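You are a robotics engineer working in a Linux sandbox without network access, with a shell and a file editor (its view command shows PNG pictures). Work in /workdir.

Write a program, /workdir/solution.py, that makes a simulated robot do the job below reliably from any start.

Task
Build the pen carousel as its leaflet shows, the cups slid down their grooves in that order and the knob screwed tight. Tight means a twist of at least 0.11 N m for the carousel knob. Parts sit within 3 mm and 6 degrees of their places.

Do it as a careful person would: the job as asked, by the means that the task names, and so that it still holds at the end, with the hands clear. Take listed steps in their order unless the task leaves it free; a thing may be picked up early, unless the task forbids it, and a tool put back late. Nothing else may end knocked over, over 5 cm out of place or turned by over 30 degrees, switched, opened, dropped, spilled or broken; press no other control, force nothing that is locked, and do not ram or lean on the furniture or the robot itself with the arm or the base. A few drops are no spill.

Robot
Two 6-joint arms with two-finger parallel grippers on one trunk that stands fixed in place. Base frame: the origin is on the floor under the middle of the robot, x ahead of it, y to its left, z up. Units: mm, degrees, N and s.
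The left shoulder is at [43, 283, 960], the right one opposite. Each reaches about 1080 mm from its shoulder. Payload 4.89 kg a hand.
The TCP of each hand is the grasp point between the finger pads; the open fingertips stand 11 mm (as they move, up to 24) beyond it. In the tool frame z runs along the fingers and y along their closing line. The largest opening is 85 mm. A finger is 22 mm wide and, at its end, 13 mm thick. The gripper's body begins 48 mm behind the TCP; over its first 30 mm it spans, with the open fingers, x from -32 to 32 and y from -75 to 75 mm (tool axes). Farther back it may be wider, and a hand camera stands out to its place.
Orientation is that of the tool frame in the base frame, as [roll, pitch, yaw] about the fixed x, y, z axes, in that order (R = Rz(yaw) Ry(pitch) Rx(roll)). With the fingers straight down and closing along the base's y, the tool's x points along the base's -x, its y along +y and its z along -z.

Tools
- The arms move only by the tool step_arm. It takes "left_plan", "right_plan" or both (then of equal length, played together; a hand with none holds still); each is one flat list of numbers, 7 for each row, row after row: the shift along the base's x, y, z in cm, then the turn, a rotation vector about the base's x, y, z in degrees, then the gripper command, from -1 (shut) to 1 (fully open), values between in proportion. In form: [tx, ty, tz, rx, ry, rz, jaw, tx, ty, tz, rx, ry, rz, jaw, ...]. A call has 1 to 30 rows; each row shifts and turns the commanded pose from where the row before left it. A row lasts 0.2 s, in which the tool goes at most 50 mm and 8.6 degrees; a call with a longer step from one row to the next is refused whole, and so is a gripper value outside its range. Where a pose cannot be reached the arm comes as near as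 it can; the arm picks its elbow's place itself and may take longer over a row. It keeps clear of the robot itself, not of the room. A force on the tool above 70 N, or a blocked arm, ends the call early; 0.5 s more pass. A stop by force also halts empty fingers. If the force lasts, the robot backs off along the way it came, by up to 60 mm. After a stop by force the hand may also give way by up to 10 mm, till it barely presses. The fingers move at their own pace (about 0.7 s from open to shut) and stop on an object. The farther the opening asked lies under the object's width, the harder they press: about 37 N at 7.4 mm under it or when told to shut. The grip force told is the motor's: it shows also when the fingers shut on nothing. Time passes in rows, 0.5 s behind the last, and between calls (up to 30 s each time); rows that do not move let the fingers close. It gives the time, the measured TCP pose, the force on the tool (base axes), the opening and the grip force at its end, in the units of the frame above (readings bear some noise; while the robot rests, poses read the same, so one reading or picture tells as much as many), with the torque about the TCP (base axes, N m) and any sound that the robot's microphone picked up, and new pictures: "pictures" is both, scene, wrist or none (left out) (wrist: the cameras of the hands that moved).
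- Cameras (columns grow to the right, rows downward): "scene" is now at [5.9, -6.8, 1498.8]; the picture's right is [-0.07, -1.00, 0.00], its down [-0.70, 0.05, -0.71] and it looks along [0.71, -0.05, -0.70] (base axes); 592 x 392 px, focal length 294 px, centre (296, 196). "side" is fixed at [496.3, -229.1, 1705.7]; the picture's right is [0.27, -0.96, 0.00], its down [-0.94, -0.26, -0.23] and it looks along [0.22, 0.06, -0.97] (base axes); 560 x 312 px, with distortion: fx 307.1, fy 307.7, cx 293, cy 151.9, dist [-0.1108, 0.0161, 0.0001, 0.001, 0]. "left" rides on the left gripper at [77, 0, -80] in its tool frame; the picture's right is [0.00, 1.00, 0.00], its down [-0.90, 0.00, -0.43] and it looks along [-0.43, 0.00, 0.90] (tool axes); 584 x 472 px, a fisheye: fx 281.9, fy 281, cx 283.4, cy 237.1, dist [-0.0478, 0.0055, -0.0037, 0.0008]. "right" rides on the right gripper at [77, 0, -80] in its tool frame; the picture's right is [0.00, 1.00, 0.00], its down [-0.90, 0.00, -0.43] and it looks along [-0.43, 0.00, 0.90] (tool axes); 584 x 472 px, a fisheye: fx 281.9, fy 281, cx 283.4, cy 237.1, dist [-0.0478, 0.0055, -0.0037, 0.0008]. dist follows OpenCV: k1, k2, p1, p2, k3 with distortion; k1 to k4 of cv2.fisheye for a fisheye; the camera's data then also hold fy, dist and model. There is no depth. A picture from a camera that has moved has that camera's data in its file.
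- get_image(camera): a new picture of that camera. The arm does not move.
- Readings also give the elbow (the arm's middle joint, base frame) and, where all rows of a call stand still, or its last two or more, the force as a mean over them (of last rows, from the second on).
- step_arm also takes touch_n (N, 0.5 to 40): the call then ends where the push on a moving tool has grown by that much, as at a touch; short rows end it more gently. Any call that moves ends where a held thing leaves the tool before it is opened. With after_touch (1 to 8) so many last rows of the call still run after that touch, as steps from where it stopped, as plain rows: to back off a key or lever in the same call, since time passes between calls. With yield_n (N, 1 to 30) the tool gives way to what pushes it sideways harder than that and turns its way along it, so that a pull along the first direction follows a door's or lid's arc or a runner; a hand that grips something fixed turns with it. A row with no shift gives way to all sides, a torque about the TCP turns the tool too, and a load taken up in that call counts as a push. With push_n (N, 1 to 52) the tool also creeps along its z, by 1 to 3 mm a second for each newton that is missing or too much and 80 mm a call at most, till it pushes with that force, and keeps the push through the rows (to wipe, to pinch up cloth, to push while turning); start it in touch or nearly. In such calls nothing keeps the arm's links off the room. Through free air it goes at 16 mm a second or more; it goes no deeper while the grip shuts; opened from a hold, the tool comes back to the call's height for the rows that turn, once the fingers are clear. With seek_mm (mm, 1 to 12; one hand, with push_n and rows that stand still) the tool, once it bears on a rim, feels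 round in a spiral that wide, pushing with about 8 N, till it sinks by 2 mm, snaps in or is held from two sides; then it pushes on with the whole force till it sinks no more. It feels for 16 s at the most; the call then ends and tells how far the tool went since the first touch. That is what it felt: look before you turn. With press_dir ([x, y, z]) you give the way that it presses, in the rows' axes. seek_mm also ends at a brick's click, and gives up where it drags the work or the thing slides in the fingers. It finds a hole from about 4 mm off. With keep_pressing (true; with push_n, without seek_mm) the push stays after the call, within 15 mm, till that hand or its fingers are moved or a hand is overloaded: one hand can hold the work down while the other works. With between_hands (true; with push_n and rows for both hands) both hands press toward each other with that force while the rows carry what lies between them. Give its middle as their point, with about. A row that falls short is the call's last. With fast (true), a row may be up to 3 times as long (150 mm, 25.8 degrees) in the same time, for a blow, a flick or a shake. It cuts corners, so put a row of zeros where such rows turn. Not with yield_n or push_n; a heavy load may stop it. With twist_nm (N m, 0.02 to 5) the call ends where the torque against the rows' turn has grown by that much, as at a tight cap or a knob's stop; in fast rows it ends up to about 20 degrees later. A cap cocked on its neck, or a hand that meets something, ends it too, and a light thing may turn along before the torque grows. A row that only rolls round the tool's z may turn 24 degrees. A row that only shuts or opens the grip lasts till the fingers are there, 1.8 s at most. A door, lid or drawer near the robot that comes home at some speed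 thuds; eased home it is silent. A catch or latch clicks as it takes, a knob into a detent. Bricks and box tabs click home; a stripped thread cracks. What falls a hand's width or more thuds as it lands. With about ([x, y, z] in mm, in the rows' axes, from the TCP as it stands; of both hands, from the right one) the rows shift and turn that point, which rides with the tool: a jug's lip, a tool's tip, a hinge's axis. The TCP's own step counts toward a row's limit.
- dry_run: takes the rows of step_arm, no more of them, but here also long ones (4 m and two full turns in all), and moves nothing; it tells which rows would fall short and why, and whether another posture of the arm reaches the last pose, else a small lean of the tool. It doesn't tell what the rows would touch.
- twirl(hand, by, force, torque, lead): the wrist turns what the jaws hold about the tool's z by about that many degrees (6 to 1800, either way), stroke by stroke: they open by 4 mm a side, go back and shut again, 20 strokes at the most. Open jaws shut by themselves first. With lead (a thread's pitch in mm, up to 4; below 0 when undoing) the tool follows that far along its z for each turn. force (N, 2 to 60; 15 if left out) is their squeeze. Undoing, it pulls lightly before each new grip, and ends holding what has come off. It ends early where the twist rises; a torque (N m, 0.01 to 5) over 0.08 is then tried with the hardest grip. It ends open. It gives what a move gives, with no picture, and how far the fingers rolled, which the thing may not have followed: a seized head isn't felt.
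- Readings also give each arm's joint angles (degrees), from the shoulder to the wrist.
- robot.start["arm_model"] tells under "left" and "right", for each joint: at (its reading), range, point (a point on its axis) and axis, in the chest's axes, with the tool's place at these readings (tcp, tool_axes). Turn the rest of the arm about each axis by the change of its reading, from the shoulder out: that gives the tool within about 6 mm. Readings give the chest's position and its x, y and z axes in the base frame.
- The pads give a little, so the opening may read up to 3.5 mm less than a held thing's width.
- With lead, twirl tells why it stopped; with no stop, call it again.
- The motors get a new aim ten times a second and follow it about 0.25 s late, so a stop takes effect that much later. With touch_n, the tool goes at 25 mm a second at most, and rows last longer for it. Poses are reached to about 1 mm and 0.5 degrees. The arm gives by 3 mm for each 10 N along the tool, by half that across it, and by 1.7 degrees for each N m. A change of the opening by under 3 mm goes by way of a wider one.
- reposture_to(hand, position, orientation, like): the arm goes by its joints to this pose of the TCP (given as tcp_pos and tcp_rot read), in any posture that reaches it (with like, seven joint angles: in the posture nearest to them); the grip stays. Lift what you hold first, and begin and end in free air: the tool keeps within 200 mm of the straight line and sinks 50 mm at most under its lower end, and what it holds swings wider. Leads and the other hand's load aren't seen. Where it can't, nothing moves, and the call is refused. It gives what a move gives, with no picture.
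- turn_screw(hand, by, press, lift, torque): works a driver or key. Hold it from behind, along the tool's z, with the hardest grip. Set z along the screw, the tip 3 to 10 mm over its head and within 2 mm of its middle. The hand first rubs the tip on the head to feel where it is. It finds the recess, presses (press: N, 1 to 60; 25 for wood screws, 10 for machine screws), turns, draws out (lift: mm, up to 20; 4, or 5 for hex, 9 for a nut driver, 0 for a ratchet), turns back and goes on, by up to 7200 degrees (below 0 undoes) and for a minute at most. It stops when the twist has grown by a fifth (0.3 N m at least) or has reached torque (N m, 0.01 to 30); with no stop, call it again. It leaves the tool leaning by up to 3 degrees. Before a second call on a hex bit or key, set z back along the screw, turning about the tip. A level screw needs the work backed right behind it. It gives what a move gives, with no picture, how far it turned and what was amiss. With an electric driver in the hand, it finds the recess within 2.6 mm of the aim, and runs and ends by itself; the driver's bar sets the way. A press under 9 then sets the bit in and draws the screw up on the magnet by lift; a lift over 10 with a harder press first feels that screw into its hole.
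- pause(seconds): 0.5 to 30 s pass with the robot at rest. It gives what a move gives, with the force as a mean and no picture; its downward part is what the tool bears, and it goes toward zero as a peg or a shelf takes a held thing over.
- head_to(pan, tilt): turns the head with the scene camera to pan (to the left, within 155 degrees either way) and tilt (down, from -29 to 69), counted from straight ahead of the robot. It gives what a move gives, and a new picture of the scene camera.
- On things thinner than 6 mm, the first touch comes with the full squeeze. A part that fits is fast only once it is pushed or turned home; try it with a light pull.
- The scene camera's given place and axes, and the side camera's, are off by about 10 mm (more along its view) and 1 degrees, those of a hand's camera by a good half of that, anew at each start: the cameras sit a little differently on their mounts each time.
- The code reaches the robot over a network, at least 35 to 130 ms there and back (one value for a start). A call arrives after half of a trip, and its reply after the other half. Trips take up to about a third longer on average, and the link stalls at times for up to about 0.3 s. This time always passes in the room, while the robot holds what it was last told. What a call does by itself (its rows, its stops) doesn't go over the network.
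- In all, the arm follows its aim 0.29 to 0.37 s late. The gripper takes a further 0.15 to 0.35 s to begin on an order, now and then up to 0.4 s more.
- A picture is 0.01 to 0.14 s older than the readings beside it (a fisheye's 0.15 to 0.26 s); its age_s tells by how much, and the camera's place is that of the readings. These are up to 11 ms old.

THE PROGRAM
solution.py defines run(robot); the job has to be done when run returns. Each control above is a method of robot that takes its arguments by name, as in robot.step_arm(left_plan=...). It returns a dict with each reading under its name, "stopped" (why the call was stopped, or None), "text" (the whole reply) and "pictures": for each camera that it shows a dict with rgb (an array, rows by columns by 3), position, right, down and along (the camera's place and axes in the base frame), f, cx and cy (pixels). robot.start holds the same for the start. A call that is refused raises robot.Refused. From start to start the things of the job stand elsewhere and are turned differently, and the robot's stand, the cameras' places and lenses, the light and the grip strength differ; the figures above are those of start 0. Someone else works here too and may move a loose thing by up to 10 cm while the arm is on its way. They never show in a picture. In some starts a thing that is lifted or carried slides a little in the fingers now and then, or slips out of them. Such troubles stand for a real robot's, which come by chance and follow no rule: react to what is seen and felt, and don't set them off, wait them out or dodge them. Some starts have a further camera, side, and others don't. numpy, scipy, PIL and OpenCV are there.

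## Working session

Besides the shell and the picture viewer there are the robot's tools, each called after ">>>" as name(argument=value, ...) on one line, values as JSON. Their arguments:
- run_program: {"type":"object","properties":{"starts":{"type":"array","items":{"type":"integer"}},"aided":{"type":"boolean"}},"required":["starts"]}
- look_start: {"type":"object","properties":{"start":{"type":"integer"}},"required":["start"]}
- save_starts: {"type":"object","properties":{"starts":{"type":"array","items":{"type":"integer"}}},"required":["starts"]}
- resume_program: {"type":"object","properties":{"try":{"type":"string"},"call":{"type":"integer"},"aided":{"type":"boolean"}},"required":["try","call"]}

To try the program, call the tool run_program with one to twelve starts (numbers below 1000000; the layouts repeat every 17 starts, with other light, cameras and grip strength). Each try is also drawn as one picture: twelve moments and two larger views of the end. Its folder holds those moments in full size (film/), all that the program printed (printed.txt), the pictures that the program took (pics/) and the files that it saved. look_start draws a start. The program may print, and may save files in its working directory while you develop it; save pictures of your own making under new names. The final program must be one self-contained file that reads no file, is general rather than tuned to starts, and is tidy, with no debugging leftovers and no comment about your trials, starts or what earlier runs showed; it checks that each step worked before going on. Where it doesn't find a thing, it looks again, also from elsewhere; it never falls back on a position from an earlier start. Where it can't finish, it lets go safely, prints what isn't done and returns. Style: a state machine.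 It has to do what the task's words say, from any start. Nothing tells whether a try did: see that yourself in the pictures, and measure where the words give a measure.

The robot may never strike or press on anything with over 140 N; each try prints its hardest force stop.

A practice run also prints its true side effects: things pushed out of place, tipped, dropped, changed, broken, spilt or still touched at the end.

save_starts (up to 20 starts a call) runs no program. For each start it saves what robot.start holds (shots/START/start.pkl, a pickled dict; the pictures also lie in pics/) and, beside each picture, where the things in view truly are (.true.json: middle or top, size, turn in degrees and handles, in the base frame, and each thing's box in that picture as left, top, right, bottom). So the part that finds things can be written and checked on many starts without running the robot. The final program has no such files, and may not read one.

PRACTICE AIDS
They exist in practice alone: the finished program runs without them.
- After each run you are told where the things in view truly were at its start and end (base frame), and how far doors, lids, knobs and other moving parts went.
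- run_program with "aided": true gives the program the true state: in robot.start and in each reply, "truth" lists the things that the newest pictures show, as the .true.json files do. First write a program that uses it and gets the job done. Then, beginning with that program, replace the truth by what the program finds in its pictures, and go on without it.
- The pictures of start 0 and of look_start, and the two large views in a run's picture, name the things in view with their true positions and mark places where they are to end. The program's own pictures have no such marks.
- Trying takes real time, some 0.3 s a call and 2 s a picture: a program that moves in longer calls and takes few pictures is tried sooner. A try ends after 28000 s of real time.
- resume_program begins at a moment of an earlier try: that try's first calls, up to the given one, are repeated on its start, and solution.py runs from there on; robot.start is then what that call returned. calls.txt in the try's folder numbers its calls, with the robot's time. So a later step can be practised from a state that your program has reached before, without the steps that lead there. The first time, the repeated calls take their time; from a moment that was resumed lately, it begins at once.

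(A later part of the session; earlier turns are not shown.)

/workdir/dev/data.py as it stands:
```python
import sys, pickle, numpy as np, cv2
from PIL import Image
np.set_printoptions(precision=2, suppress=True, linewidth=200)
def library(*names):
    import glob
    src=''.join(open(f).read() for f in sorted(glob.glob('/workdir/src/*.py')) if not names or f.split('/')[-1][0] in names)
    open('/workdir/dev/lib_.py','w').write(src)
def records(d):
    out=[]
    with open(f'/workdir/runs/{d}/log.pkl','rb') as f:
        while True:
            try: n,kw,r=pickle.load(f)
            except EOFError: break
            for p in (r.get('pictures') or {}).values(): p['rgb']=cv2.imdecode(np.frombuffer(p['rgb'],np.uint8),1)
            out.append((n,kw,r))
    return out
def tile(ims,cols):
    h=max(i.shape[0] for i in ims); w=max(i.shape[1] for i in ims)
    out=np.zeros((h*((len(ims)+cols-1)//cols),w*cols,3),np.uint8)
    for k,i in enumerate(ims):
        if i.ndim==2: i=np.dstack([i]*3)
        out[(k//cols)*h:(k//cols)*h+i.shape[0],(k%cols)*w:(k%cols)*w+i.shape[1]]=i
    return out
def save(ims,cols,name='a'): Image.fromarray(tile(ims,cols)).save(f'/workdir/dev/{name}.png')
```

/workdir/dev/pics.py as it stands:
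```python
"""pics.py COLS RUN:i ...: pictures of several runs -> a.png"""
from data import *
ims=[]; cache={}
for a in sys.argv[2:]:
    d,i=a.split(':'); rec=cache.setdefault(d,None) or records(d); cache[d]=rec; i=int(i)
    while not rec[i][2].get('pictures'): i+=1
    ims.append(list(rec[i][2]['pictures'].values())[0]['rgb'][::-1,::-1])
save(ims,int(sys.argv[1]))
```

View /workdir/dev/a.png

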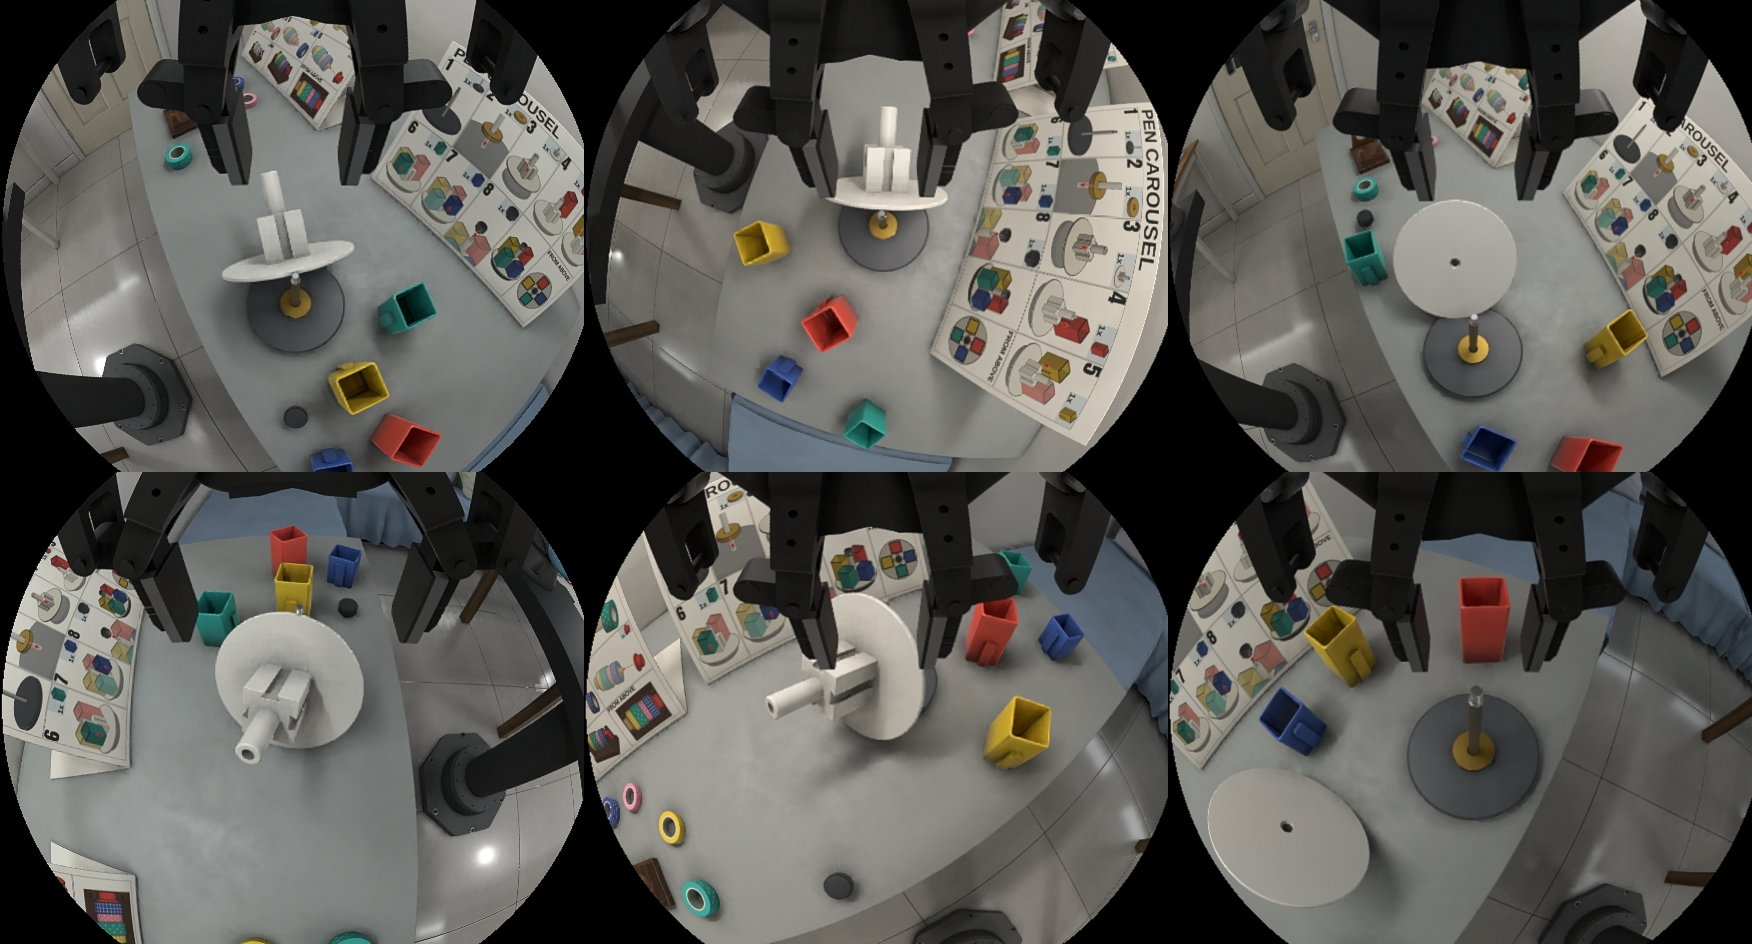

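```bash
cd /workdir/dev && sed -n '/LANDED knob/,/^\[53[0-9]/p' ../runs/022_start12/trace.txt | grep -v "^\[\|seated\|step_arm" | cut -c1-150 | head -32; grep -A3 "LANDED knob" ../runs/022_start6/trace.txt | cut -c1-150; python3 pics.py 3 022_start12:406 022_start12:411 022_start12:420  022_start12:427 022_start6:435 022_start6:445
```

```text
   LANDED knob [951.0, 6.0, 743.0] tilt 180 from axis 231 call 406
   track knob False [-0.14 -1.  ] [729.14 -14.33 881.65] ERR [-221.9  -20.4  151.3] yaw 0.0 tilt 0.2/180 
   locate knob True [952.11   6.72 728.5 ] tilt 13 ERR [-1.6 -0.3 -2.1] yaw 0.0 tilt 13.3/180 
   track foot True [0.84 0.56] [729.66 -60.6  730.86] ERR [-0.5 -0.4  0.6] yaw 0.3 tilt 0.2/0 
   plan left knob mounts=False cost 84 lean 23->11 roll 2->-6 from [952.   7. 728.] to [780. 100. 729.] cpu 3.2
   track knob True [0.63 0.9 ] [954.58   6.43 726.81] ERR [ 0.5  0.5 -3.9] yaw 0.0 tilt 13.9/180 
   load True [0.5  0.85] at [ 4.11  0.43 31.27] step [-4.61  2.91  3.41  1.25  3.86 -0.06] w 32.1 ERR [-0.4  0.6 -3.4] yaw 0.0 tilt 1.5/166
   track knob True [0.62 0.81] [777.72 105.55 728.78] ERR [-1.3  1.6 -1.5] yaw 0.0 tilt 0.0/180 
   plan left knob mounts=True cost 21 lean 0->0 roll 39->87 from [778. 106. 729.] to [729. -60. 869.] cpu 0.5
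   track knob True [0.61 0.83] [777.8  104.26 728.76] ERR [-1.2  0.3 -1.5] yaw 0.0 tilt 0.0/180 
   load False [ 0.46 -1.  ] at [-0.18 -0.39 28.24] step [-0.52 -0.01  2.07  2.84 -1.65  0.01] w 31.6 ERR [-0.5 -1.4 -0.9] yaw 0.0 tilt 0.1/180
   vantage load at [729. -60. 901.] goal [729. -60. 869.] from [778. 104. 729.]
carry: the knob does not sit in the fingers as it did
   plan left knob mounts=False cost 5 lean 0->0 roll 86->83 from [729. -60. 901.] to [ 648. -200.  729.] cpu 0.6
   load True [0.42 0.56] at [-48.17  -0.21  42.22] step [ 0.19  1.35 -0.71  1.31 -1.44  0.15] w 31.6 ERR [ 25.8  26.6 -19.6] yaw 0.0 tilt 48.8/180
set_down: something is in the way on the table
   plan left knob mounts=False cost 56 lean 35->49 roll 70->-115 from [ 659. -190.  736.] to [ 696. -224.  729.] cpu 0.5
   load False [ 0.43 -1.  ] at [-48.17  -0.21  42.22] step [-2.65 -1.94 -0.28 -2.33  5.23  0.4 ] w 30.7 ERR [ -8.9  -3.5 -40.8] yaw 0.0 tilt 0.3/131
   track knob False [ 0. -1.] [ 695.34 -225.45  726.64] ERR [ -3.7 -74.4  -5.7] yaw 0.0 tilt 0.3/90 
   locate knob False
   track knob False [ 0.01 -1.  ] [ 695.34 -225.45  726.64] ERR [ -3.7 -74.4  -5.7] yaw 0.0 tilt 0.3/90 
   locate knob False
   track knob False [ 0. -1.] [ 695.34 -225.45  726.64] ERR [ -3.7 -74.4  -5.7] yaw 0.0 tilt 0.3/90 
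   locate knob False
   track knob False [ 0.01 -1.  ] [ 695.34 -225.45  726.64] ERR [ -3.7 -74.4  -5.7] yaw 0.0 tilt 0.3/90 
   locate knob False
   track knob False [-0.01 -1.  ] [ 695.34 -225.45  726.64] ERR [ -3.7 -74.4  -5.7] yaw 0.0 tilt 0.3/90 
   locate knob True [ 686.86 -148.8   745.38] tilt 91 ERR [ 0.3 -0.1  0.1] yaw 0.0 tilt 91.2/90 
   plan right foot mounts=False cost 23 lean 0->0 roll 12->8 from [730. -61. 731.] to [732.   4. 729.] cpu 36.1
   track foot True [0.81 0.42] [729.39 -59.22 730.33] ERR [-0.7 -0.3  0. ] yaw 0.0 tilt 0.1/0 
   LANDED knob [816.0, -90.0, 777.0] tilt 180 from axis 52 call 435
   track knob False [ 0.34 -1.  ] [ 829.75 -140.08  902.98] ERR [ 13.8 -50.1 138.7] yaw 0.0 tilt 0.1/180 
   locate knob False
   track knob False [-0.1 -1. ] [ 829.75 -140.08  902.98] ERR [ 13.8 -50.1 138.7] yaw 0.0 tilt 0.1/180 
```

View /workdir/dev/a.png

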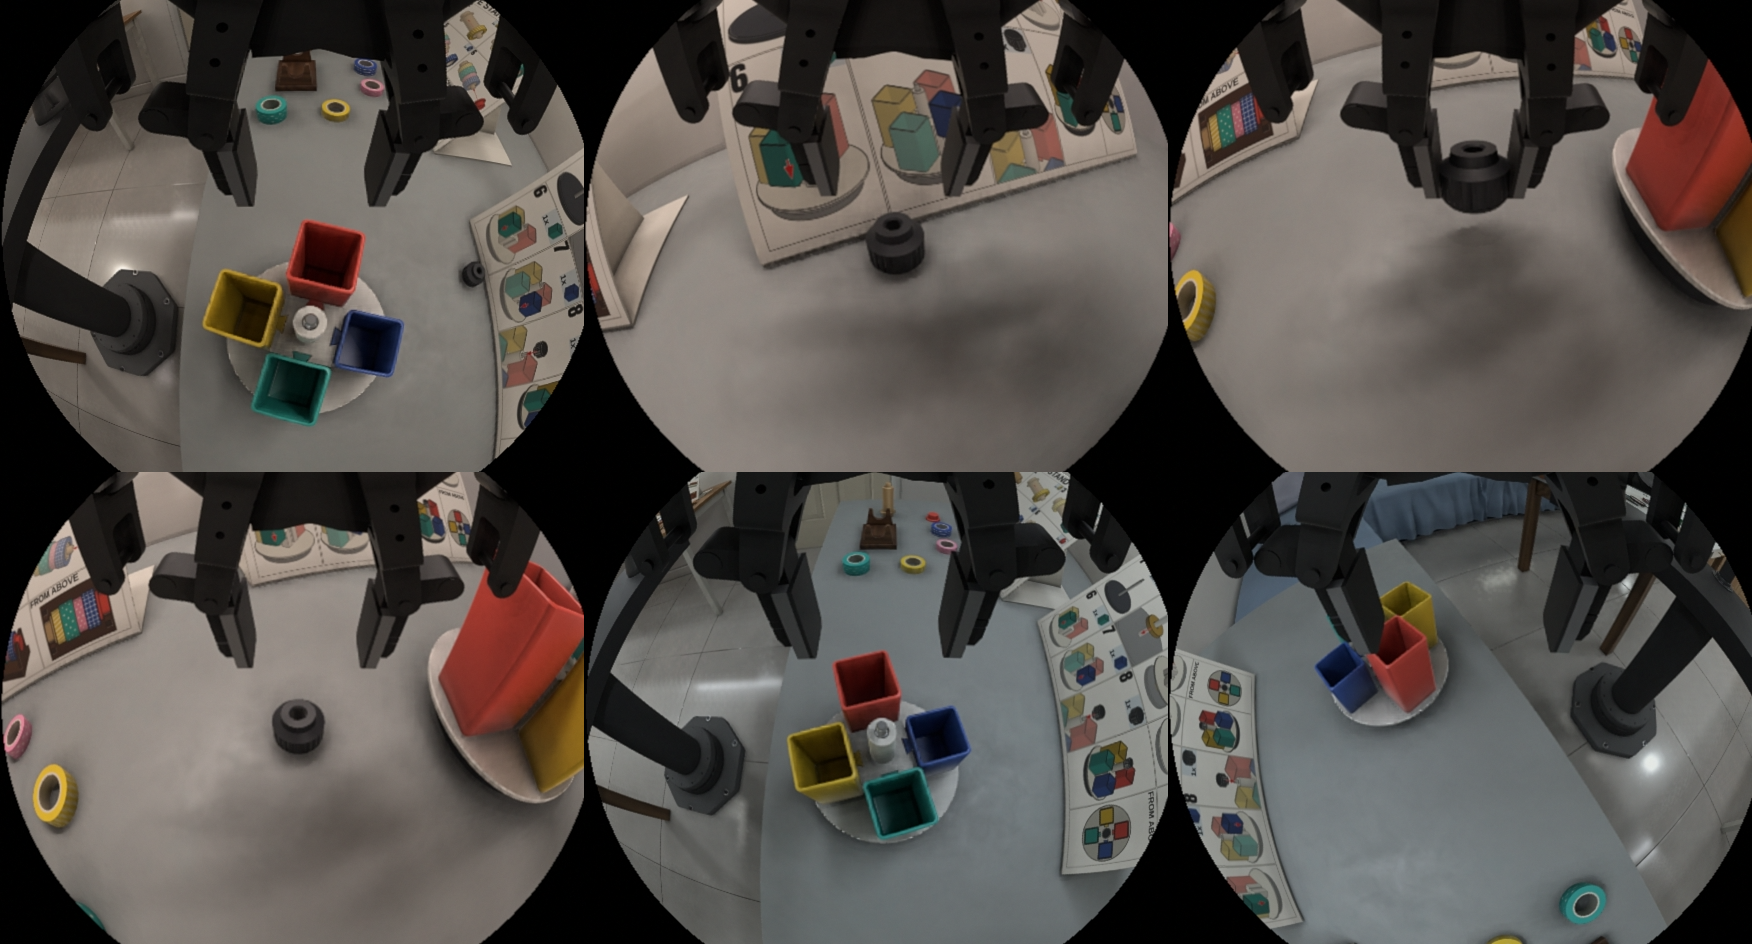

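```bash
cd /workdir && wc -l src/*.py && cat build.sh && cat src/a_geometry.py src/b_shapes.py
```

```text
  249 src/a_geometry.py
  148 src/b_shapes.py
  275 src/c_vision.py
  198 src/d_arm.py
  239 src/e_table.py
  325 src/f_plan.py
  391 src/g_job.py
 1825 total
#!/bin/bash
# build.sh [final]: joins src/*.py (and the dev harness) into solution.py
cd /workdir
if [ "$1" = final ]; then cat src/*.py > solution.py; else cat src/*.py dev/harness.py dev/extra.py > solution.py 2>/dev/null; fi
python3 -m pyflakes solution.py 2>/dev/null | grep -v "imported but unused\|redefinition"
python3 -m py_compile solution.py && wc -l solution.py
"""Builds the pen carousel: ring, turntable, the four cups in the leaflet's order, then the knob.

The parts are found and measured by fitting their outlines to the pictures of the hand cameras,
whose mounts are calibrated on the way. A state machine looks, picks the next step from what it
sees, does it with guarded moves and looks again. Units: mm, degrees, N; base frame.
"""
import itertools
from collections import Counter
from dataclasses import dataclass, field, replace
from functools import cached_property, lru_cache, partial
from operator import itemgetter

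import cv2
import numpy as np
from scipy import ndimage
from scipy.spatial import ConvexHull
from scipy.spatial.transform import Rotation

# ------------------------------------------------------------------ geometry

UP = np.array([0.0, 0.0, 1.0])


def unit(vectors):
    vectors = np.asarray(vectors, float)
    return vectors / np.maximum(np.linalg.norm(vectors, axis=-1, keepdims=True), 1e-9)


def turn(vector):
    return Rotation.from_rotvec(vector, degrees=True).as_matrix()


def spin(angle):
    return turn([0, 0, angle])


def turn_vector(matrix):
    return Rotation.from_matrix(matrix).as_rotvec(degrees=True)


def wrap(angle):
    return (angle + 180) % 360 - 180


def direction(vector):
    return np.degrees(np.arctan2(vector[1], vector[0]))


def circle_points(count):
    angles = np.arange(count) * 2 * np.pi / count
    return np.stack([np.cos(angles), np.sin(angles), np.zeros(count)], 1)


def grid(*axes):
    return np.stack(np.meshgrid(*axes, indexing="ij"), -1).reshape(-1, len(axes))


class Pose:
    def __init__(self, p=(0, 0, 0), R=np.eye(3)):
        self.p, self.R = np.array(p, float), np.array(R, float)

    def __matmul__(self, other):
        return Pose(self.world(other.p), self.R @ other.R)

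    def inverse(self):
        return Pose(-self.p @ self.R, self.R.T)

    def world(self, points):
        return np.asarray(points) @ self.R.T + self.p

    def local(self, points):
        return (np.asarray(points) - self.p) @ self.R

    def shifted(self, shift):
        return Pose(self.p + shift, self.R)

    def nudged(self, step):
        """Shifted by step[:3] and turned about its own origin by step[3:]."""
        return Pose(self.p + step[:3], turn(step[3:]) @ self.R)

    def step_from(self, other):
        return np.r_[self.p - other.p, turn_vector(self.R @ other.R.T)]

    @property
    def tilt(self):
        return np.degrees(np.arccos(np.clip(self.R[2, 2], -1, 1)))

    @property
    def upright(self):
        """The orientation without its tilt."""
        return spin(direction(self.R[:, 0]))


class Solid:
    """The convex hull of some corners, with points along its edges."""

    def __init__(self, corners, colour=None):
        self.corners, self.colour = np.asarray(corners, float), colour
        hull = ConvexHull(self.corners)
        self.planes = np.unique(hull.equations.round(4), axis=0)
        self.triangles = self.corners[hull.simplices]
        points = [self.corners]
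        for face, others in enumerate(hull.neighbors):
            for k, other in enumerate(others):
                if other > face and hull.equations[face, :3] @ hull.equations[other, :3] < 0.999:
                    a, b = np.delete(self.triangles[face], k, 0)
                    points.append(np.linspace(a, b, int(np.linalg.norm(b - a) / 10) + 2)[1:-1])
        self.skin = np.vstack(points)


def box(xs, ys, zs, colour=None):
    return Solid(grid(xs, ys, zs), colour)


def drum(radius, bottom, top, colour=None):
    rim = radius * circle_points(16 if radius > 25 else 8)
    return Solid(np.vstack([rim + bottom * UP, rim + top * UP]), colour)


def edge_rows(centres, tangents, radius, facing, spread):
    """Samples of a rounded edge. It shows where a line of sight grazes it within spread of
    the way it is facing; with no spread it is a crease, which shows from all sides."""
    def column(value, width):
        return np.broadcast_to(value, (len(centres), width))
    limit = -2 if spread is None else np.cos(np.radians(spread))
    return np.vstack([
        np.hstack([centres, column(side * tangents, 3), column(radius, 1), column(facing, 3), column(limit, 1)])
        for side in ((1,) if spread is None else (1, -1))])


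def straight_edge(a, b, radius=0.0, facing=UP, spread=None):
    a, b = np.array(a, float), np.array(b, float)
    centres = np.linspace(a, b, int(np.linalg.norm(b - a) / 3) + 2)
    return edge_rows(centres, unit(b - a), radius, unit(facing), spread)


def rod_edge(radius, bottom, top):
    return straight_edge(bottom * UP, top * UP, radius, spread=180)


def rim_edge(radius, height, fillet, outward=1, upward=1, spread=45):
    radial = circle_points(int(16 + radius))
    centres = radial * (radius - outward * fillet) + UP * (height - upward * fillet)
    return edge_rows(centres, np.cross(UP, radial), fillet, unit(outward * radial + upward * UP), spread)


class Shape:
    """Solids, which hide things and must be kept clear of, and the edges that show in pictures."""

    def __init__(self, solids, edges=()):
        self.solids = list(solids)
        self.edges = np.vstack([np.zeros((0, 11)), *edges])

    def __add__(self, other):
        return Shape(self.solids + other.solids, [self.edges, other.edges])

    def placed(self, pose):
        edges = self.edges.copy()
        edges[:, :3] = pose.world(edges[:, :3])
        edges[:, 3:6] = edges[:, 3:6] @ pose.R.T
        edges[:, 7:10] = edges[:, 7:10] @ pose.R.T
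        return Shape([Solid(pose.world(s.corners), s.colour) for s in self.solids], [edges])

    @cached_property
    def planes(self):
        most = max(len(s.planes) for s in self.solids)
        return np.array([s.planes[np.arange(most) % len(s.planes)] for s in self.solids], np.float32)

    @cached_property
    def skin(self):
        return np.vstack([s.skin for s in self.solids])

    @cached_property
    def middle(self):
        return (self.skin.min(0) + self.skin.max(0)) / 2

    @cached_property
    def radius(self):
        return np.linalg.norm(self.skin - self.middle, axis=1).max()

    @cached_property
    def faces(self):
        """Points spread evenly over the surface, and the colour of each."""
        triangles = np.vstack([s.triangles for s in self.solids])
        colours = np.array([s.colour for s in self.solids for _ in s.triangles])
        sides = triangles[:, 1:] - triangles[:, :1]
        areas = np.linalg.norm(np.cross(sides[:, 0], sides[:, 1]), axis=1)
        chance = np.random.default_rng(0)
        chosen = chance.choice(len(areas), 150, p=areas / areas.sum())
        points = np.einsum("nk,nkd->nd", chance.dirichlet([1, 1, 1], len(chosen)), triangles[chosen])
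        return points, colours[chosen]

    def heights(self, points):
        return (self.planes[..., :3] @ np.asarray(points, np.float32).T) + self.planes[..., 3:]

    def distance(self, points):
        return self.heights(points).max(1).min(0)

    def hides(self, points, eye, skin=0.9):
        """Which points a solid hides from the eye; its outer skin counts as clear."""
        near, far = self.heights(points) + skin, self.heights([eye]) + skin
        crossing = near / np.where(np.abs(near - far) < 1e-6, -1e-6, near - far)
        enter = np.where(near > far + 1e-6, crossing, 0).max(1)
        leave = np.where(near > far + 1e-6, 1, crossing).min(1)
        return (np.maximum(enter, 0) < np.minimum(leave, 1)).any(0)

    def outline(self, eye):
        """The points of the edges that show from the eye, and their tangents."""
        centres, tangents, radii, facing, limits = np.split(self.edges, [3, 6, 7, 10], 1)
        rays = centres - eye
        rays -= (rays * tangents).sum(1, keepdims=True) * tangents
        lean = np.minimum(radii / np.maximum(np.linalg.norm(rays, axis=1, keepdims=True), 1e-6), 0.9)
        normals = np.cross(tangents, unit(rays)) * np.sqrt(1 - lean ** 2) - unit(rays) * lean
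        shown = (normals * facing).sum(1) >= limits[:, 0]
        points, tangents = (centres + radii * normals)[shown], tangents[shown]
        free = ~self.hides(points, eye)
        return points[free], tangents[free]


@dataclass(eq=False)
class Body:
    shape: Shape
    pose: Pose

    @property
    def middle(self):
        return self.pose.world(self.shape.middle)

    @property
    def skin(self):
        return self.pose.world(self.shape.skin)

    def at(self, pose):
        return Body(self.shape, pose)

    def distance(self, points):
        """The least distance to any of the points; distances over 40 count as 40."""
        points = points[np.linalg.norm(points - self.middle, axis=1) < self.shape.radius + 40]
        return min(40, self.shape.distance(self.pose.local(points)).min()) if len(points) else 40

    def gap(self, other):
        if np.linalg.norm(self.middle - other.middle) > self.shape.radius + other.shape.radius + 40:
            return 40
        return min(self.distance(other.skin), other.distance(self.skin))

    def hides(self, points, eye, skin=0.9):
        return self.shape.hides(self.pose.local(points), self.pose.local(eye), skin)


# ------------------------------------------------------------------ the kit and the gripper
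# Each part's origin lies in the middle of its underside.

FOOT_RADIUS, FOOT_TOP, POST_TOP = 70.0, 16.0, 151.0
RING_RADIUS, RING_HEIGHT = 20.9, 8.7
PLATE_RADIUS, PLATE_TOP, HUB_HALF, HUB_TOP, SLEEVE_RADIUS, SLEEVE_TOP = 83.6, 4.5, 25.8, 59.6, 10.7, 112.0
CUP_HALF, TONGUE_OUT, TONGUE_HALF, TONGUE_TOP, CUP_ORBIT = 24.8, 30.9, 7.85, 55.0, 51.0
KNOB_RADIUS, KNOB_HEIGHT, KNOB_SEAT, THREAD_LENGTH, THREAD_PITCH = 15.9, 25.2, 138.0, 9.0, 1.25
CUP_HEIGHTS = {"red": 100.0, "yellow": 88.0, "teal": 76.0, "blue": 64.0}   # counter-clockwise from above
QUARTERS = [spin(90 * k) for k in range(4)]
SPREAD = 17    # how much wider than a part the fingers open


def foot_shape():
    return Shape(
        [drum(FOOT_RADIUS, 0, FOOT_TOP, "grey"), drum(5, FOOT_TOP, POST_TOP, "grey")],
        [rim_edge(FOOT_RADIUS, 13.2, 0), rim_edge(FOOT_RADIUS, 3, 0, upward=-1),
         rod_edge(4.85, FOOT_TOP + 10, 137), rod_edge(4, 141, POST_TOP - 2), rim_edge(4, POST_TOP, 0.8)])


def ring_shape():
    return Shape(
        [drum(RING_RADIUS, 0, RING_HEIGHT, "brass")],
        [rim_edge(20.75, RING_HEIGHT, 0, spread=None), rim_edge(RING_RADIUS, 0, 0.5, upward=-1),
         rim_edge(5.7, RING_HEIGHT, 0, spread=None)])


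def turntable_shape():
    a = HUB_HALF
    edges = [rim_edge(PLATE_RADIUS, PLATE_TOP, 0, spread=None),
             rod_edge(SLEEVE_RADIUS, HUB_TOP + 3, SLEEVE_TOP - 3), rim_edge(SLEEVE_RADIUS, SLEEVE_TOP, 1),
             rim_edge(5.2, SLEEVE_TOP, 0, spread=None)]
    for Q in QUARTERS:
        edges += [straight_edge(Q @ [a, a, 7], Q @ [a, a, HUB_TOP - 2], 0, Q @ [1, 1, 0], 45),
                  straight_edge(Q @ [a - 6, -5, HUB_TOP], Q @ [a - 6, 5, HUB_TOP])]
        for side in (1, -1):
            edges += [straight_edge(Q @ [a, side * 9, HUB_TOP], Q @ [a, side * (a - 2), HUB_TOP]),
                      straight_edge(Q @ [a, side * 5.6, 8], Q @ [a, side * 5.6, HUB_TOP - 3])]
    return Shape([drum(PLATE_RADIUS, 0, PLATE_TOP, "white"), box([-a, a], [-a, a], [0, HUB_TOP], "white"),
                  drum(SLEEVE_RADIUS, HUB_TOP, SLEEVE_TOP, "white")], edges)


def cup_shape(colour):
    """A cup without its tongue: it looks the same from its four sides."""
    top, a, corner, fillet, wall = CUP_HEIGHTS[colour], CUP_HALF, 5.0, 0.8, 2.9
    b, outer, inner = a - corner, a - fillet, a - wall + fillet
    edges = []
    for Q in QUARTERS:
        edges.append(straight_edge(Q @ [b, b, 4], Q @ [b, b, top - 4], corner, Q @ [1, 1, 0], 45))
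        for x, z, facing in ((outer, top - fillet, [1, 0, 1]), (inner, top - fillet, [-1, 0, 1]),
                             (outer, 2.2, [1, 0, -1])):
            edges.append(straight_edge(Q @ [x, 1 - b, z], Q @ [x, b - 1, z], fillet, Q @ facing, 45))
    corners = [Q @ [a, side * (a - 3), z] for Q in QUARTERS for side in (1, -1) for z in (0, top)]
    return Shape([Solid(corners, colour)], edges)


@lru_cache(maxsize=None)
def tongue_shape(colour):
    """The dovetail on a cup's -x side."""
    x, y = -TONGUE_OUT, TONGUE_HALF
    return Shape([box([x, -CUP_HALF], [-y, y], [0, TONGUE_TOP], colour)],
                 [straight_edge([x, side * y, 8], [x, side * y, TONGUE_TOP - 2]) for side in (1, -1)]
                 + [straight_edge([x, 2 - y, TONGUE_TOP], [x, y - 2, TONGUE_TOP])])


@lru_cache(maxsize=None)
def facings(colour):
    """The eight poses in which a cup without its tongue fills the same space; four are upside down."""
    return [end @ Pose(R=Q) for end in (Pose(), Pose(CUP_HEIGHTS[colour] * UP, turn([180, 0, 0]))) for Q in QUARTERS]


def knob_shape():
    return Shape(
        [drum(KNOB_RADIUS, 7, KNOB_HEIGHT, "black"), drum(10, 0, 7, "black")],
        [rod_edge(KNOB_RADIUS, 9, KNOB_HEIGHT - 3), rod_edge(10, 1, 6), rim_edge(14.2, KNOB_HEIGHT, 0, spread=None),
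         rim_edge(KNOB_RADIUS, 6.4, 2, upward=-1), rim_edge(10, 0, 0.3, upward=-1)])


@dataclass(eq=False)
class Part:
    name: str
    plain: Shape          # its shape while it is not known which way it faces
    period: int           # the turn after which that shape looks the same again; 0 if it is round
    width: float          # between the pads
    grip: float           # the height of the point that the pads hold
    depth: float          # how far the fingertips go past that point
    entry: float = 0.0    # its height over the table where it meets its mate
    seat: Pose = None     # its place in the foot's frame
    body: Body = None     # where it was seen last
    lost: bool = True
    votes: np.ndarray = None    # for a cup: the evidence for each of its facings, the likeliest first
    close_views: list = field(default_factory=list)    # taken to settle its facing

    @property
    def is_cup(self):
        return self.name.endswith("cup")

    @property
    def colour(self):
        return self.plain.solids[0].colour

    @property
    def opening(self):
        """A cup that has tumbled may have to be taken across its tongue."""
        return self.width + SPREAD + 6 * (self.is_cup and self.body.pose.tilt > 30)

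    def distance(self, place):
        """How near it comes to a place, seen from above."""
        return np.hypot(*(self.body.skin - place)[:, :2].T).min()

    @property
    def facing_is_known(self):
        if not self.is_cup or len(self.close_views) > 4:
            return True
        return self.votes[0] - self.votes[1:].max() > (0.9 if self.votes[0] > 0.5 else 1.5)


def kit():
    """The parts in the leaflet's order."""
    plate = FOOT_TOP + RING_HEIGHT
    cups = [Part(colour + " cup", cup_shape(colour), 90, 2 * CUP_HALF, height - 11, 11, plate + HUB_TOP,
                 Pose(R=Q) @ Pose([CUP_ORBIT, 0, plate + PLATE_TOP]))
            for Q, (colour, height) in zip(QUARTERS, CUP_HEIGHTS.items())]
    return [Part("foot", foot_shape(), 0, 10, POST_TOP - 18, 20),
            Part("ring", ring_shape(), 0, 2 * RING_RADIUS, RING_HEIGHT / 2, 10, POST_TOP, Pose(FOOT_TOP * UP)),
            Part("turntable", turntable_shape(), 90, 2 * SLEEVE_RADIUS, SLEEVE_TOP - 18, 20, POST_TOP, Pose(plate * UP)),
            *cups,
            Part("knob", knob_shape(), 0, 2 * KNOB_RADIUS, 16, 12, POST_TOP, Pose(KNOB_SEAT * UP))]


def fingertip(opening):
    """How far the fingertips stand beyond the TCP; they swing out as the gripper shuts."""
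    return np.sqrt(57.15 ** 2 - (opening / 2 - 5.1) ** 2) - 32.2


@lru_cache(maxsize=None)
def gripper_shape(opening, trim=0):
    """Camera, plug, body, palm and fingers in the tool frame; trim shortens the fingertips."""
    tip, inner = fingertip(opening), opening / 2
    solids = [box([30, 92], [-16, 16], [-105, -66]), box([-62, -30], [-25, 25], [-105, -68]),
              drum(40, -190, -80), box([-32, 32], [-42, 42], [-80, -48])]
    for side in (1, -1):
        solids.append(box([-11, 11], [side * inner, side * (inner + 13)], [tip - 38, tip - trim]))
        profile = [(inner, tip - 38), (inner + 14, tip - 32), (inner + 34, tip - 44), (72, -62), (72, -95), (10, -62)]
        solids.append(Solid([(x, side * y, z) for x in (-18, 18) for y, z in profile]))
    return Shape(solids)
```

```bash
cd /workdir && cat src/c_vision.py
```

```text
# ------------------------------------------------------------------ pictures

WORK_AREA = ((540, 1080), (-560, 380))    # x and y of the table that the hands can serve
MIDDLE_OF_TABLE = grid(np.arange(680, 900, 12), np.arange(-330, 200, 12), [0])
HUES = {"red": 4, "brass": 41, "yellow": 45, "teal": 175, "blue": 225}
SHADES = {"black": (0.85, 0.5), "grey": (1.05, 0.65), "white": (0.95, 1.4)}    # brightness: not yet, fully
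FINE = (3, 3, 2, 2, 1.5, 1.5)    # how many pixels away edges are sought in the rounds of a fit
COARSE = (9, 4, *FINE)


def ramp(values, low, high):
    return np.clip((values - low) / (high - low), 0, 1)


def sample(image, pixels):
    """The image at the pixels, of any leading shape; zero outside it."""
    shape = (*pixels.shape[:-1], *image.shape[2:])
    if not pixels.size:
        return np.zeros(shape, np.float32)
    rows = pixels.reshape(len(pixels), -1, 2).astype(np.float32)
    return cv2.remap(image, rows, None, cv2.INTER_LINEAR).reshape(shape)


@dataclass(eq=False)
class Mount:
    """A hand camera's pose in the tool frame."""
    pose: Pose


class View:
    """A hand camera's picture, with the pose of the tool that took it."""

    def __init__(self, picture, pose, mount, opening, table):
        self.picture, self.pose, self.mount, self.table = picture, pose, mount, table
        self.hiding = [Body(Shape(gripper_shape(round(opening)).solids[3:]), pose)]
        self.colour_maps = {}

    @property
    def camera(self):
        return self.pose @ self.mount.pose

    @cached_property
    def image(self):
        return cv2.GaussianBlur(self.picture["rgb"].astype(np.float32), (0, 0), 0.6)

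    @cached_property
    def grain(self):
        """The edges' directions as doubled angles: length 1 at a clear edge, 0 on a plain face."""
        levels = cv2.GaussianBlur(np.sqrt(self.image + 8), (0, 0), 0.6)
        gx, gy = cv2.Sobel(levels, -1, 1, 0), cv2.Sobel(levels, -1, 0, 1)
        xx, yy, xy = (gx * gx).sum(2), (gy * gy).sum(2), (gx * gy).sum(2)
        return np.dstack([xx - yy, 2 * xy]) / (xx + yy + 1.5)[..., None]

    @cached_property
    def hsv(self):
        """The picture's colours, balanced so that the table is grey and has brightness 1."""
        points = MIDDLE_OF_TABLE + self.table * UP
        colours = sample(self.image, self.pixels(points[self.shows(points)]))
        colours = colours[np.ptp(colours, axis=1) < 0.25 * colours.max(1, initial=1)]
        grey = np.median(colours, 0) if len(colours) > 20 else np.full(3, 120)
        return cv2.cvtColor((self.image / grey).astype(np.float32), cv2.COLOR_RGB2HSV)

    def colour_map(self, colour):
        """How well each pixel has the colour, from 0 to 1."""
        if colour not in self.colour_maps:
            hue, saturation, value = cv2.split(self.hsv)
            if colour in HUES:
                match = ramp(np.abs(wrap(hue - HUES[colour])), 22, 12) * ramp(saturation, 0.28, 0.45)
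            else:
                match = ramp(value, *SHADES[colour]) * ramp(saturation, 0.3, 0.18)
            self.colour_maps[colour] = match
        return self.colour_maps[colour]

    def pixels(self, points):
        x, y, z = np.moveaxis(self.camera.local(points), -1, 0)
        lens, off_axis = self.picture, np.sqrt(x * x + y * y) + 1e-9
        angle = np.arctan2(off_axis, z)
        scale = angle * np.polyval([*lens["dist"][::-1], 1], angle ** 2) / off_axis
        return np.stack([lens["cx"] + lens["f"] * x * scale, lens["cy"] + lens["fy"] * y * scale], -1)

    def pixel_slopes(self, points):
        """How the points' pixels change per millimetre along x, y and z."""
        return (self.pixels(points + 0.1 * np.eye(3)[:, None]) - self.pixels(points)) / 0.1

    def shows(self, points, others=()):
        """Which points lie in the picture, hidden neither by the fingers nor by the other bodies."""
        eye, pixels = self.camera.p, self.pixels(points)
        size = np.array(self.picture["rgb"].shape[1::-1])
        shown = (np.abs(pixels - size / 2) < size / 2 - 6).all(1)
        shown &= np.linalg.norm(pixels - size / 2, axis=1) < 0.47 * size[0]
        shown &= self.camera.local(points)[:, 2] > 20
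        for body in (*self.hiding, *others):
            shown[shown] = ~body.hides(points[shown], eye, skin=0.2)
        return shown

    def outline(self, body, others=()):
        """The points of the body's edges that should show, their pixels and the normals there."""
        points, tangents = body.shape.outline(body.pose.local(self.camera.p))
        points, tangents = body.pose.world(points), tangents @ body.pose.R.T
        shown = self.shows(points, others)
        points, tangents = points[shown], tangents[shown]
        pixels = self.pixels(points)
        along = unit(self.pixels(points + 0.1 * tangents) - pixels)
        return points, pixels, along[:, ::-1] * [1, -1]

    def agreement(self, pixels, normals):
        """How well the picture has edges with these normals at the pixels, from -1 to 1."""
        doubled = np.stack([normals[:, 0] ** 2 - normals[:, 1] ** 2, 2 * normals[:, 0] * normals[:, 1]], 1)
        grain = sample(self.grain, pixels)
        return grain[..., 0] * doubled[:, 0] + grain[..., 1] * doubled[:, 1]

    def nearest_edges(self, pixels, normals, reach):
        """How far along each normal the likeliest edge lies, and how strong it is."""
        offsets = np.arange(-reach - 1, reach + 1.01, 0.5)
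        line = pixels[:, None] + offsets[:, None] * normals[:, None]
        beside = (normals[:, ::-1] * [1, -1])[:, None]
        profile = sum(sample(self.image, line + k * beside) for k in (-1, 0, 1)) / 3
        slope, offsets = np.linalg.norm(profile[:, 2:] - profile[:, :-2], axis=-1), offsets[2:-2]
        left, centre, right = slope[:, :-2], slope[:, 1:-1], slope[:, 2:]
        merit = (centre > left) * (centre >= right) * np.sqrt(centre) * np.exp(-(offsets / reach) ** 2)
        best = np.arange(len(pixels)), merit.argmax(1)
        bend = np.minimum(left[best] - 2 * centre[best] + right[best], -1e-6)
        between = np.clip(0.25 * (left[best] - right[best]) / bend, -0.25, 0.25)
        return offsets[best[1]] + between, centre[best] * (merit[best] > 0)


class Prior:
    """Where a pose is expected, with the spread of its three shifts and three turns about the axes."""

    def __init__(self, pose, spread, axes=np.eye(3)):
        scale = np.kron(np.eye(2), axes.T) / np.array(spread, float)[:, None]
        self.pose, self.weight = pose, scale.T @ scale


def edge_equations(view, body, reach, others):
    """The pixel distances from a body's outline to the picture's edges, their weights, and how
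    they change with the poses of the body, the tool and the camera's mount. With a long reach,
    the outline first slides as a whole to where it suits the picture best."""
    points, pixels, normals = view.outline(body, others)
    slide, trust = np.zeros(2), 1.0
    if reach > 3 and len(points):
        slides = grid(*[np.arange(-reach, reach + 1)] * 2)
        scores = view.agreement(pixels[::3] + slides[:, None], normals[::3]).mean(1)
        slide, trust, reach = slides[scores.argmax()], ramp(scores.max(), 0.2, 0.5), 3
    misses, strength = view.nearest_edges(pixels + slide, normals, reach)
    weights = trust * ramp(strength, 2, 15) / (1 + (misses / (0.4 * reach)) ** 2) / (0.45 * reach) ** 2
    misses += normals @ slide
    slopes = (view.pixel_slopes(points) * normals).sum(-1).T

    def change(origin, axes=np.eye(3)):
        return np.hstack([slopes @ axes, np.radians(np.cross(points - origin, slopes)) @ axes])
    return misses, weights, {body: change(body.pose.p), view: -change(view.pose.p),
                             view.mount: -change(view.camera.p, view.pose.R)}


def fit(bodies, views, priors, reaches, others=()):
    """Moves all that has a prior (bodies, views, mounts) until the outlines lie on the edges."""
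    slots = {thing: slice(6 * k, 6 * k + 6) for k, thing in enumerate(priors)}
    for reach in reaches:
        normal, pull = np.zeros((6 * len(slots),) * 2), np.zeros(6 * len(slots))
        for thing, prior in priors.items():
            normal[slots[thing], slots[thing]] += prior.weight
            pull[slots[thing]] += prior.weight @ prior.pose.step_from(thing.pose)
        for view, body in itertools.product(views, bodies):
            rest = [other for other in (*bodies, *others) if other is not body]
            misses, weights, changes = edge_equations(view, body, reach, rest)
            free = [(slots[thing], change) for thing, change in changes.items() if thing in slots]
            for rows, change in free:
                pull[rows] += change.T @ (weights * misses)
                for columns, other in free:
                    normal[rows, columns] += change.T @ (weights[:, None] * other)
        step = np.linalg.solve(normal, pull)
        for thing, slot in slots.items():
            thing.pose = thing.pose.nudged(step[slot])


def search(shape, poses, shifts, views, others=(), each_alone=False):
    """For each pose, its best shift by the agreement of the outline: (agreement, pose), best first.
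    Views that are not calibrated yet each choose a shift alone."""
    found = []
    for pose in poses:
        sums, count = [], 10
        for view in views:
            points, pixels, normals = view.outline(Body(shape, pose), others)
            some = slice(0, None, len(points) // 70 + 1)
            moved = pixels[some] + np.tensordot(shifts, view.pixel_slopes(points[some]), 1)
            sums.append(view.agreement(moved, normals[some]).sum(1))
            count += len(points[some])
        if each_alone:
            score, shift = np.max(sums, 1).sum(), np.median(shifts[np.argmax(sums, 1)], 0)
        else:
            score, shift = np.sum(sums, 0).max(), shifts[np.sum(sums, 0).argmax()]
        found.append((score / count, pose.shifted(shift)))
    return sorted(found, key=itemgetter(0), reverse=True)


def edge_support(body, views, others=()):
    """How well the pictures show the body's outline, from about 0 to 1."""
    return np.concatenate([np.zeros(10), *(view.agreement(*view.outline(body, others)[1:]) for view in views)]).mean()


def colour_support(body, views, others=()):
    """How well the pictures show the body's colours, from 0 to 1."""
    points, names, matches = body.pose.world(body.shape.faces[0]), body.shape.faces[1], [np.zeros(3)]
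    for view in views:
        shown = view.shows(points, (body, *others))
        for colour in set(names):
            matches.append(sample(view.colour_map(colour), view.pixels(points[shown & (names == colour)])))
    return np.concatenate(matches).mean()


def is_shown(body, views, others, least):
    return edge_support(body, views, others) > least and colour_support(body, views, others) > 0.25


def blobs(shape, views, table, count):
    """The places on the table where the shape's colours stand out most from their surroundings."""
    xs, ys = (np.arange(*span, 9.0) for span in WORK_AREA)
    places = grid(xs, ys, [table]).astype(np.float32)
    outermost = np.argsort(-np.linalg.norm(shape.faces[0][:, :2], axis=1))[:60:2]
    points, names = shape.faces[0][outermost] * [0.85, 0.85, 1], shape.faces[1][outermost]
    around = (np.linalg.norm(shape.skin[:, :2], axis=1).max() + 12) * circle_points(12)
    total, seen = np.zeros(len(places)), np.full(len(places), 0.7)
    for view in views:
        shown = view.shows(places + shape.middle)
        seen += shown
        for colour in set(names):
            inside, outside = (sample(view.colour_map(colour), view.pixels(places[shown, None] + offsets)).mean(1)
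                               for offsets in (points[names == colour], around))
            total[shown] += (inside - outside) * np.mean(names == colour)
    contrast = (total / seen).reshape(len(xs), len(ys))
    peaks = np.flatnonzero((contrast == ndimage.maximum_filter(contrast, 7)) & (contrast > 0.08))
    return places[peaks[np.argsort(-contrast.flat[peaks])[:count]]].astype(float)


def tongue_evidence(view, cup, colour, others):
    """Above 0 if the view shows a tongue on the cup's -x side, by its creases or its bulge; below 0 if none."""
    tongue, own = Body(tongue_shape(colour), cup.pose), view.outline(cup)[1]
    if len(own) < 20:
        return 0
    _, pixels, normals = view.outline(tongue, (cup, *others))
    apart = np.linalg.norm(pixels[:, None] - own, axis=2).min(1) > 3.5
    creases = view.agreement(pixels[apart], normals[apart]) - 0.33
    ridge = cup.pose.world(grid([1.5 - TONGUE_OUT], np.linspace(-6, 6, 4), np.linspace(8, TONGUE_TOP - 3, 12)))
    pixels = view.pixels(ridge[view.shows(ridge, (cup, *others))])
    hull = cv2.convexHull(view.pixels(cup.skin).astype(np.float32))
    beside = np.array([cv2.pointPolygonTest(hull, tuple(pixel), True) < -1.2 for pixel in pixels], bool)
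    bulge = sample(view.colour_map(colour), pixels[beside]) - 0.5
    slant = np.linalg.norm(np.cross(unit(cup.middle - view.camera.p), cup.pose.R[:, 2]))
    return ramp(slant, 0.25, 0.45) * (creases.sum() / max(len(creases), 25) + bulge.sum() / max(len(bulge), 20))


def mouth_evidence(view, cup, colour, others):
    """Above 0 if the cup's top shows the edges and shades of an opening; below 0 if it is a plain face."""
    span = np.linspace(-19, 19, 12)
    points = cup.pose.world(grid(span, span, [CUP_HEIGHTS[colour]]))
    shown = view.shows(points, others)
    if shown.mean() < 0.8 or unit(view.camera.p - points.mean(0)) @ cup.pose.R[:, 2] < 0.3:
        return 0
    pixels = view.pixels(points[shown])
    dark, bright = np.percentile(sample(view.image, pixels).max(1), [5, 95])
    return 2 * (np.linalg.norm(sample(view.grain, pixels), axis=1).mean() - dark / max(bright, 1))


def facing_votes(cup, colour, views, others):
    """The evidence in the views for each of a cup's facings."""
    turned, votes = [cup.at(cup.pose @ facing) for facing in facings(colour)], np.zeros(8)
    for view in views:
        upright = mouth_evidence(view, turned[0], colour, others) - mouth_evidence(view, turned[4], colour, others)
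        evidence = np.repeat([min(upright, 0), min(-upright, 0)], 4)
        evidence = evidence + [tongue_evidence(view, body, colour, others) for body in turned]
        votes += ramp(np.linalg.norm(cup.middle - view.camera.p), 600, 300) * evidence
    return votes
```

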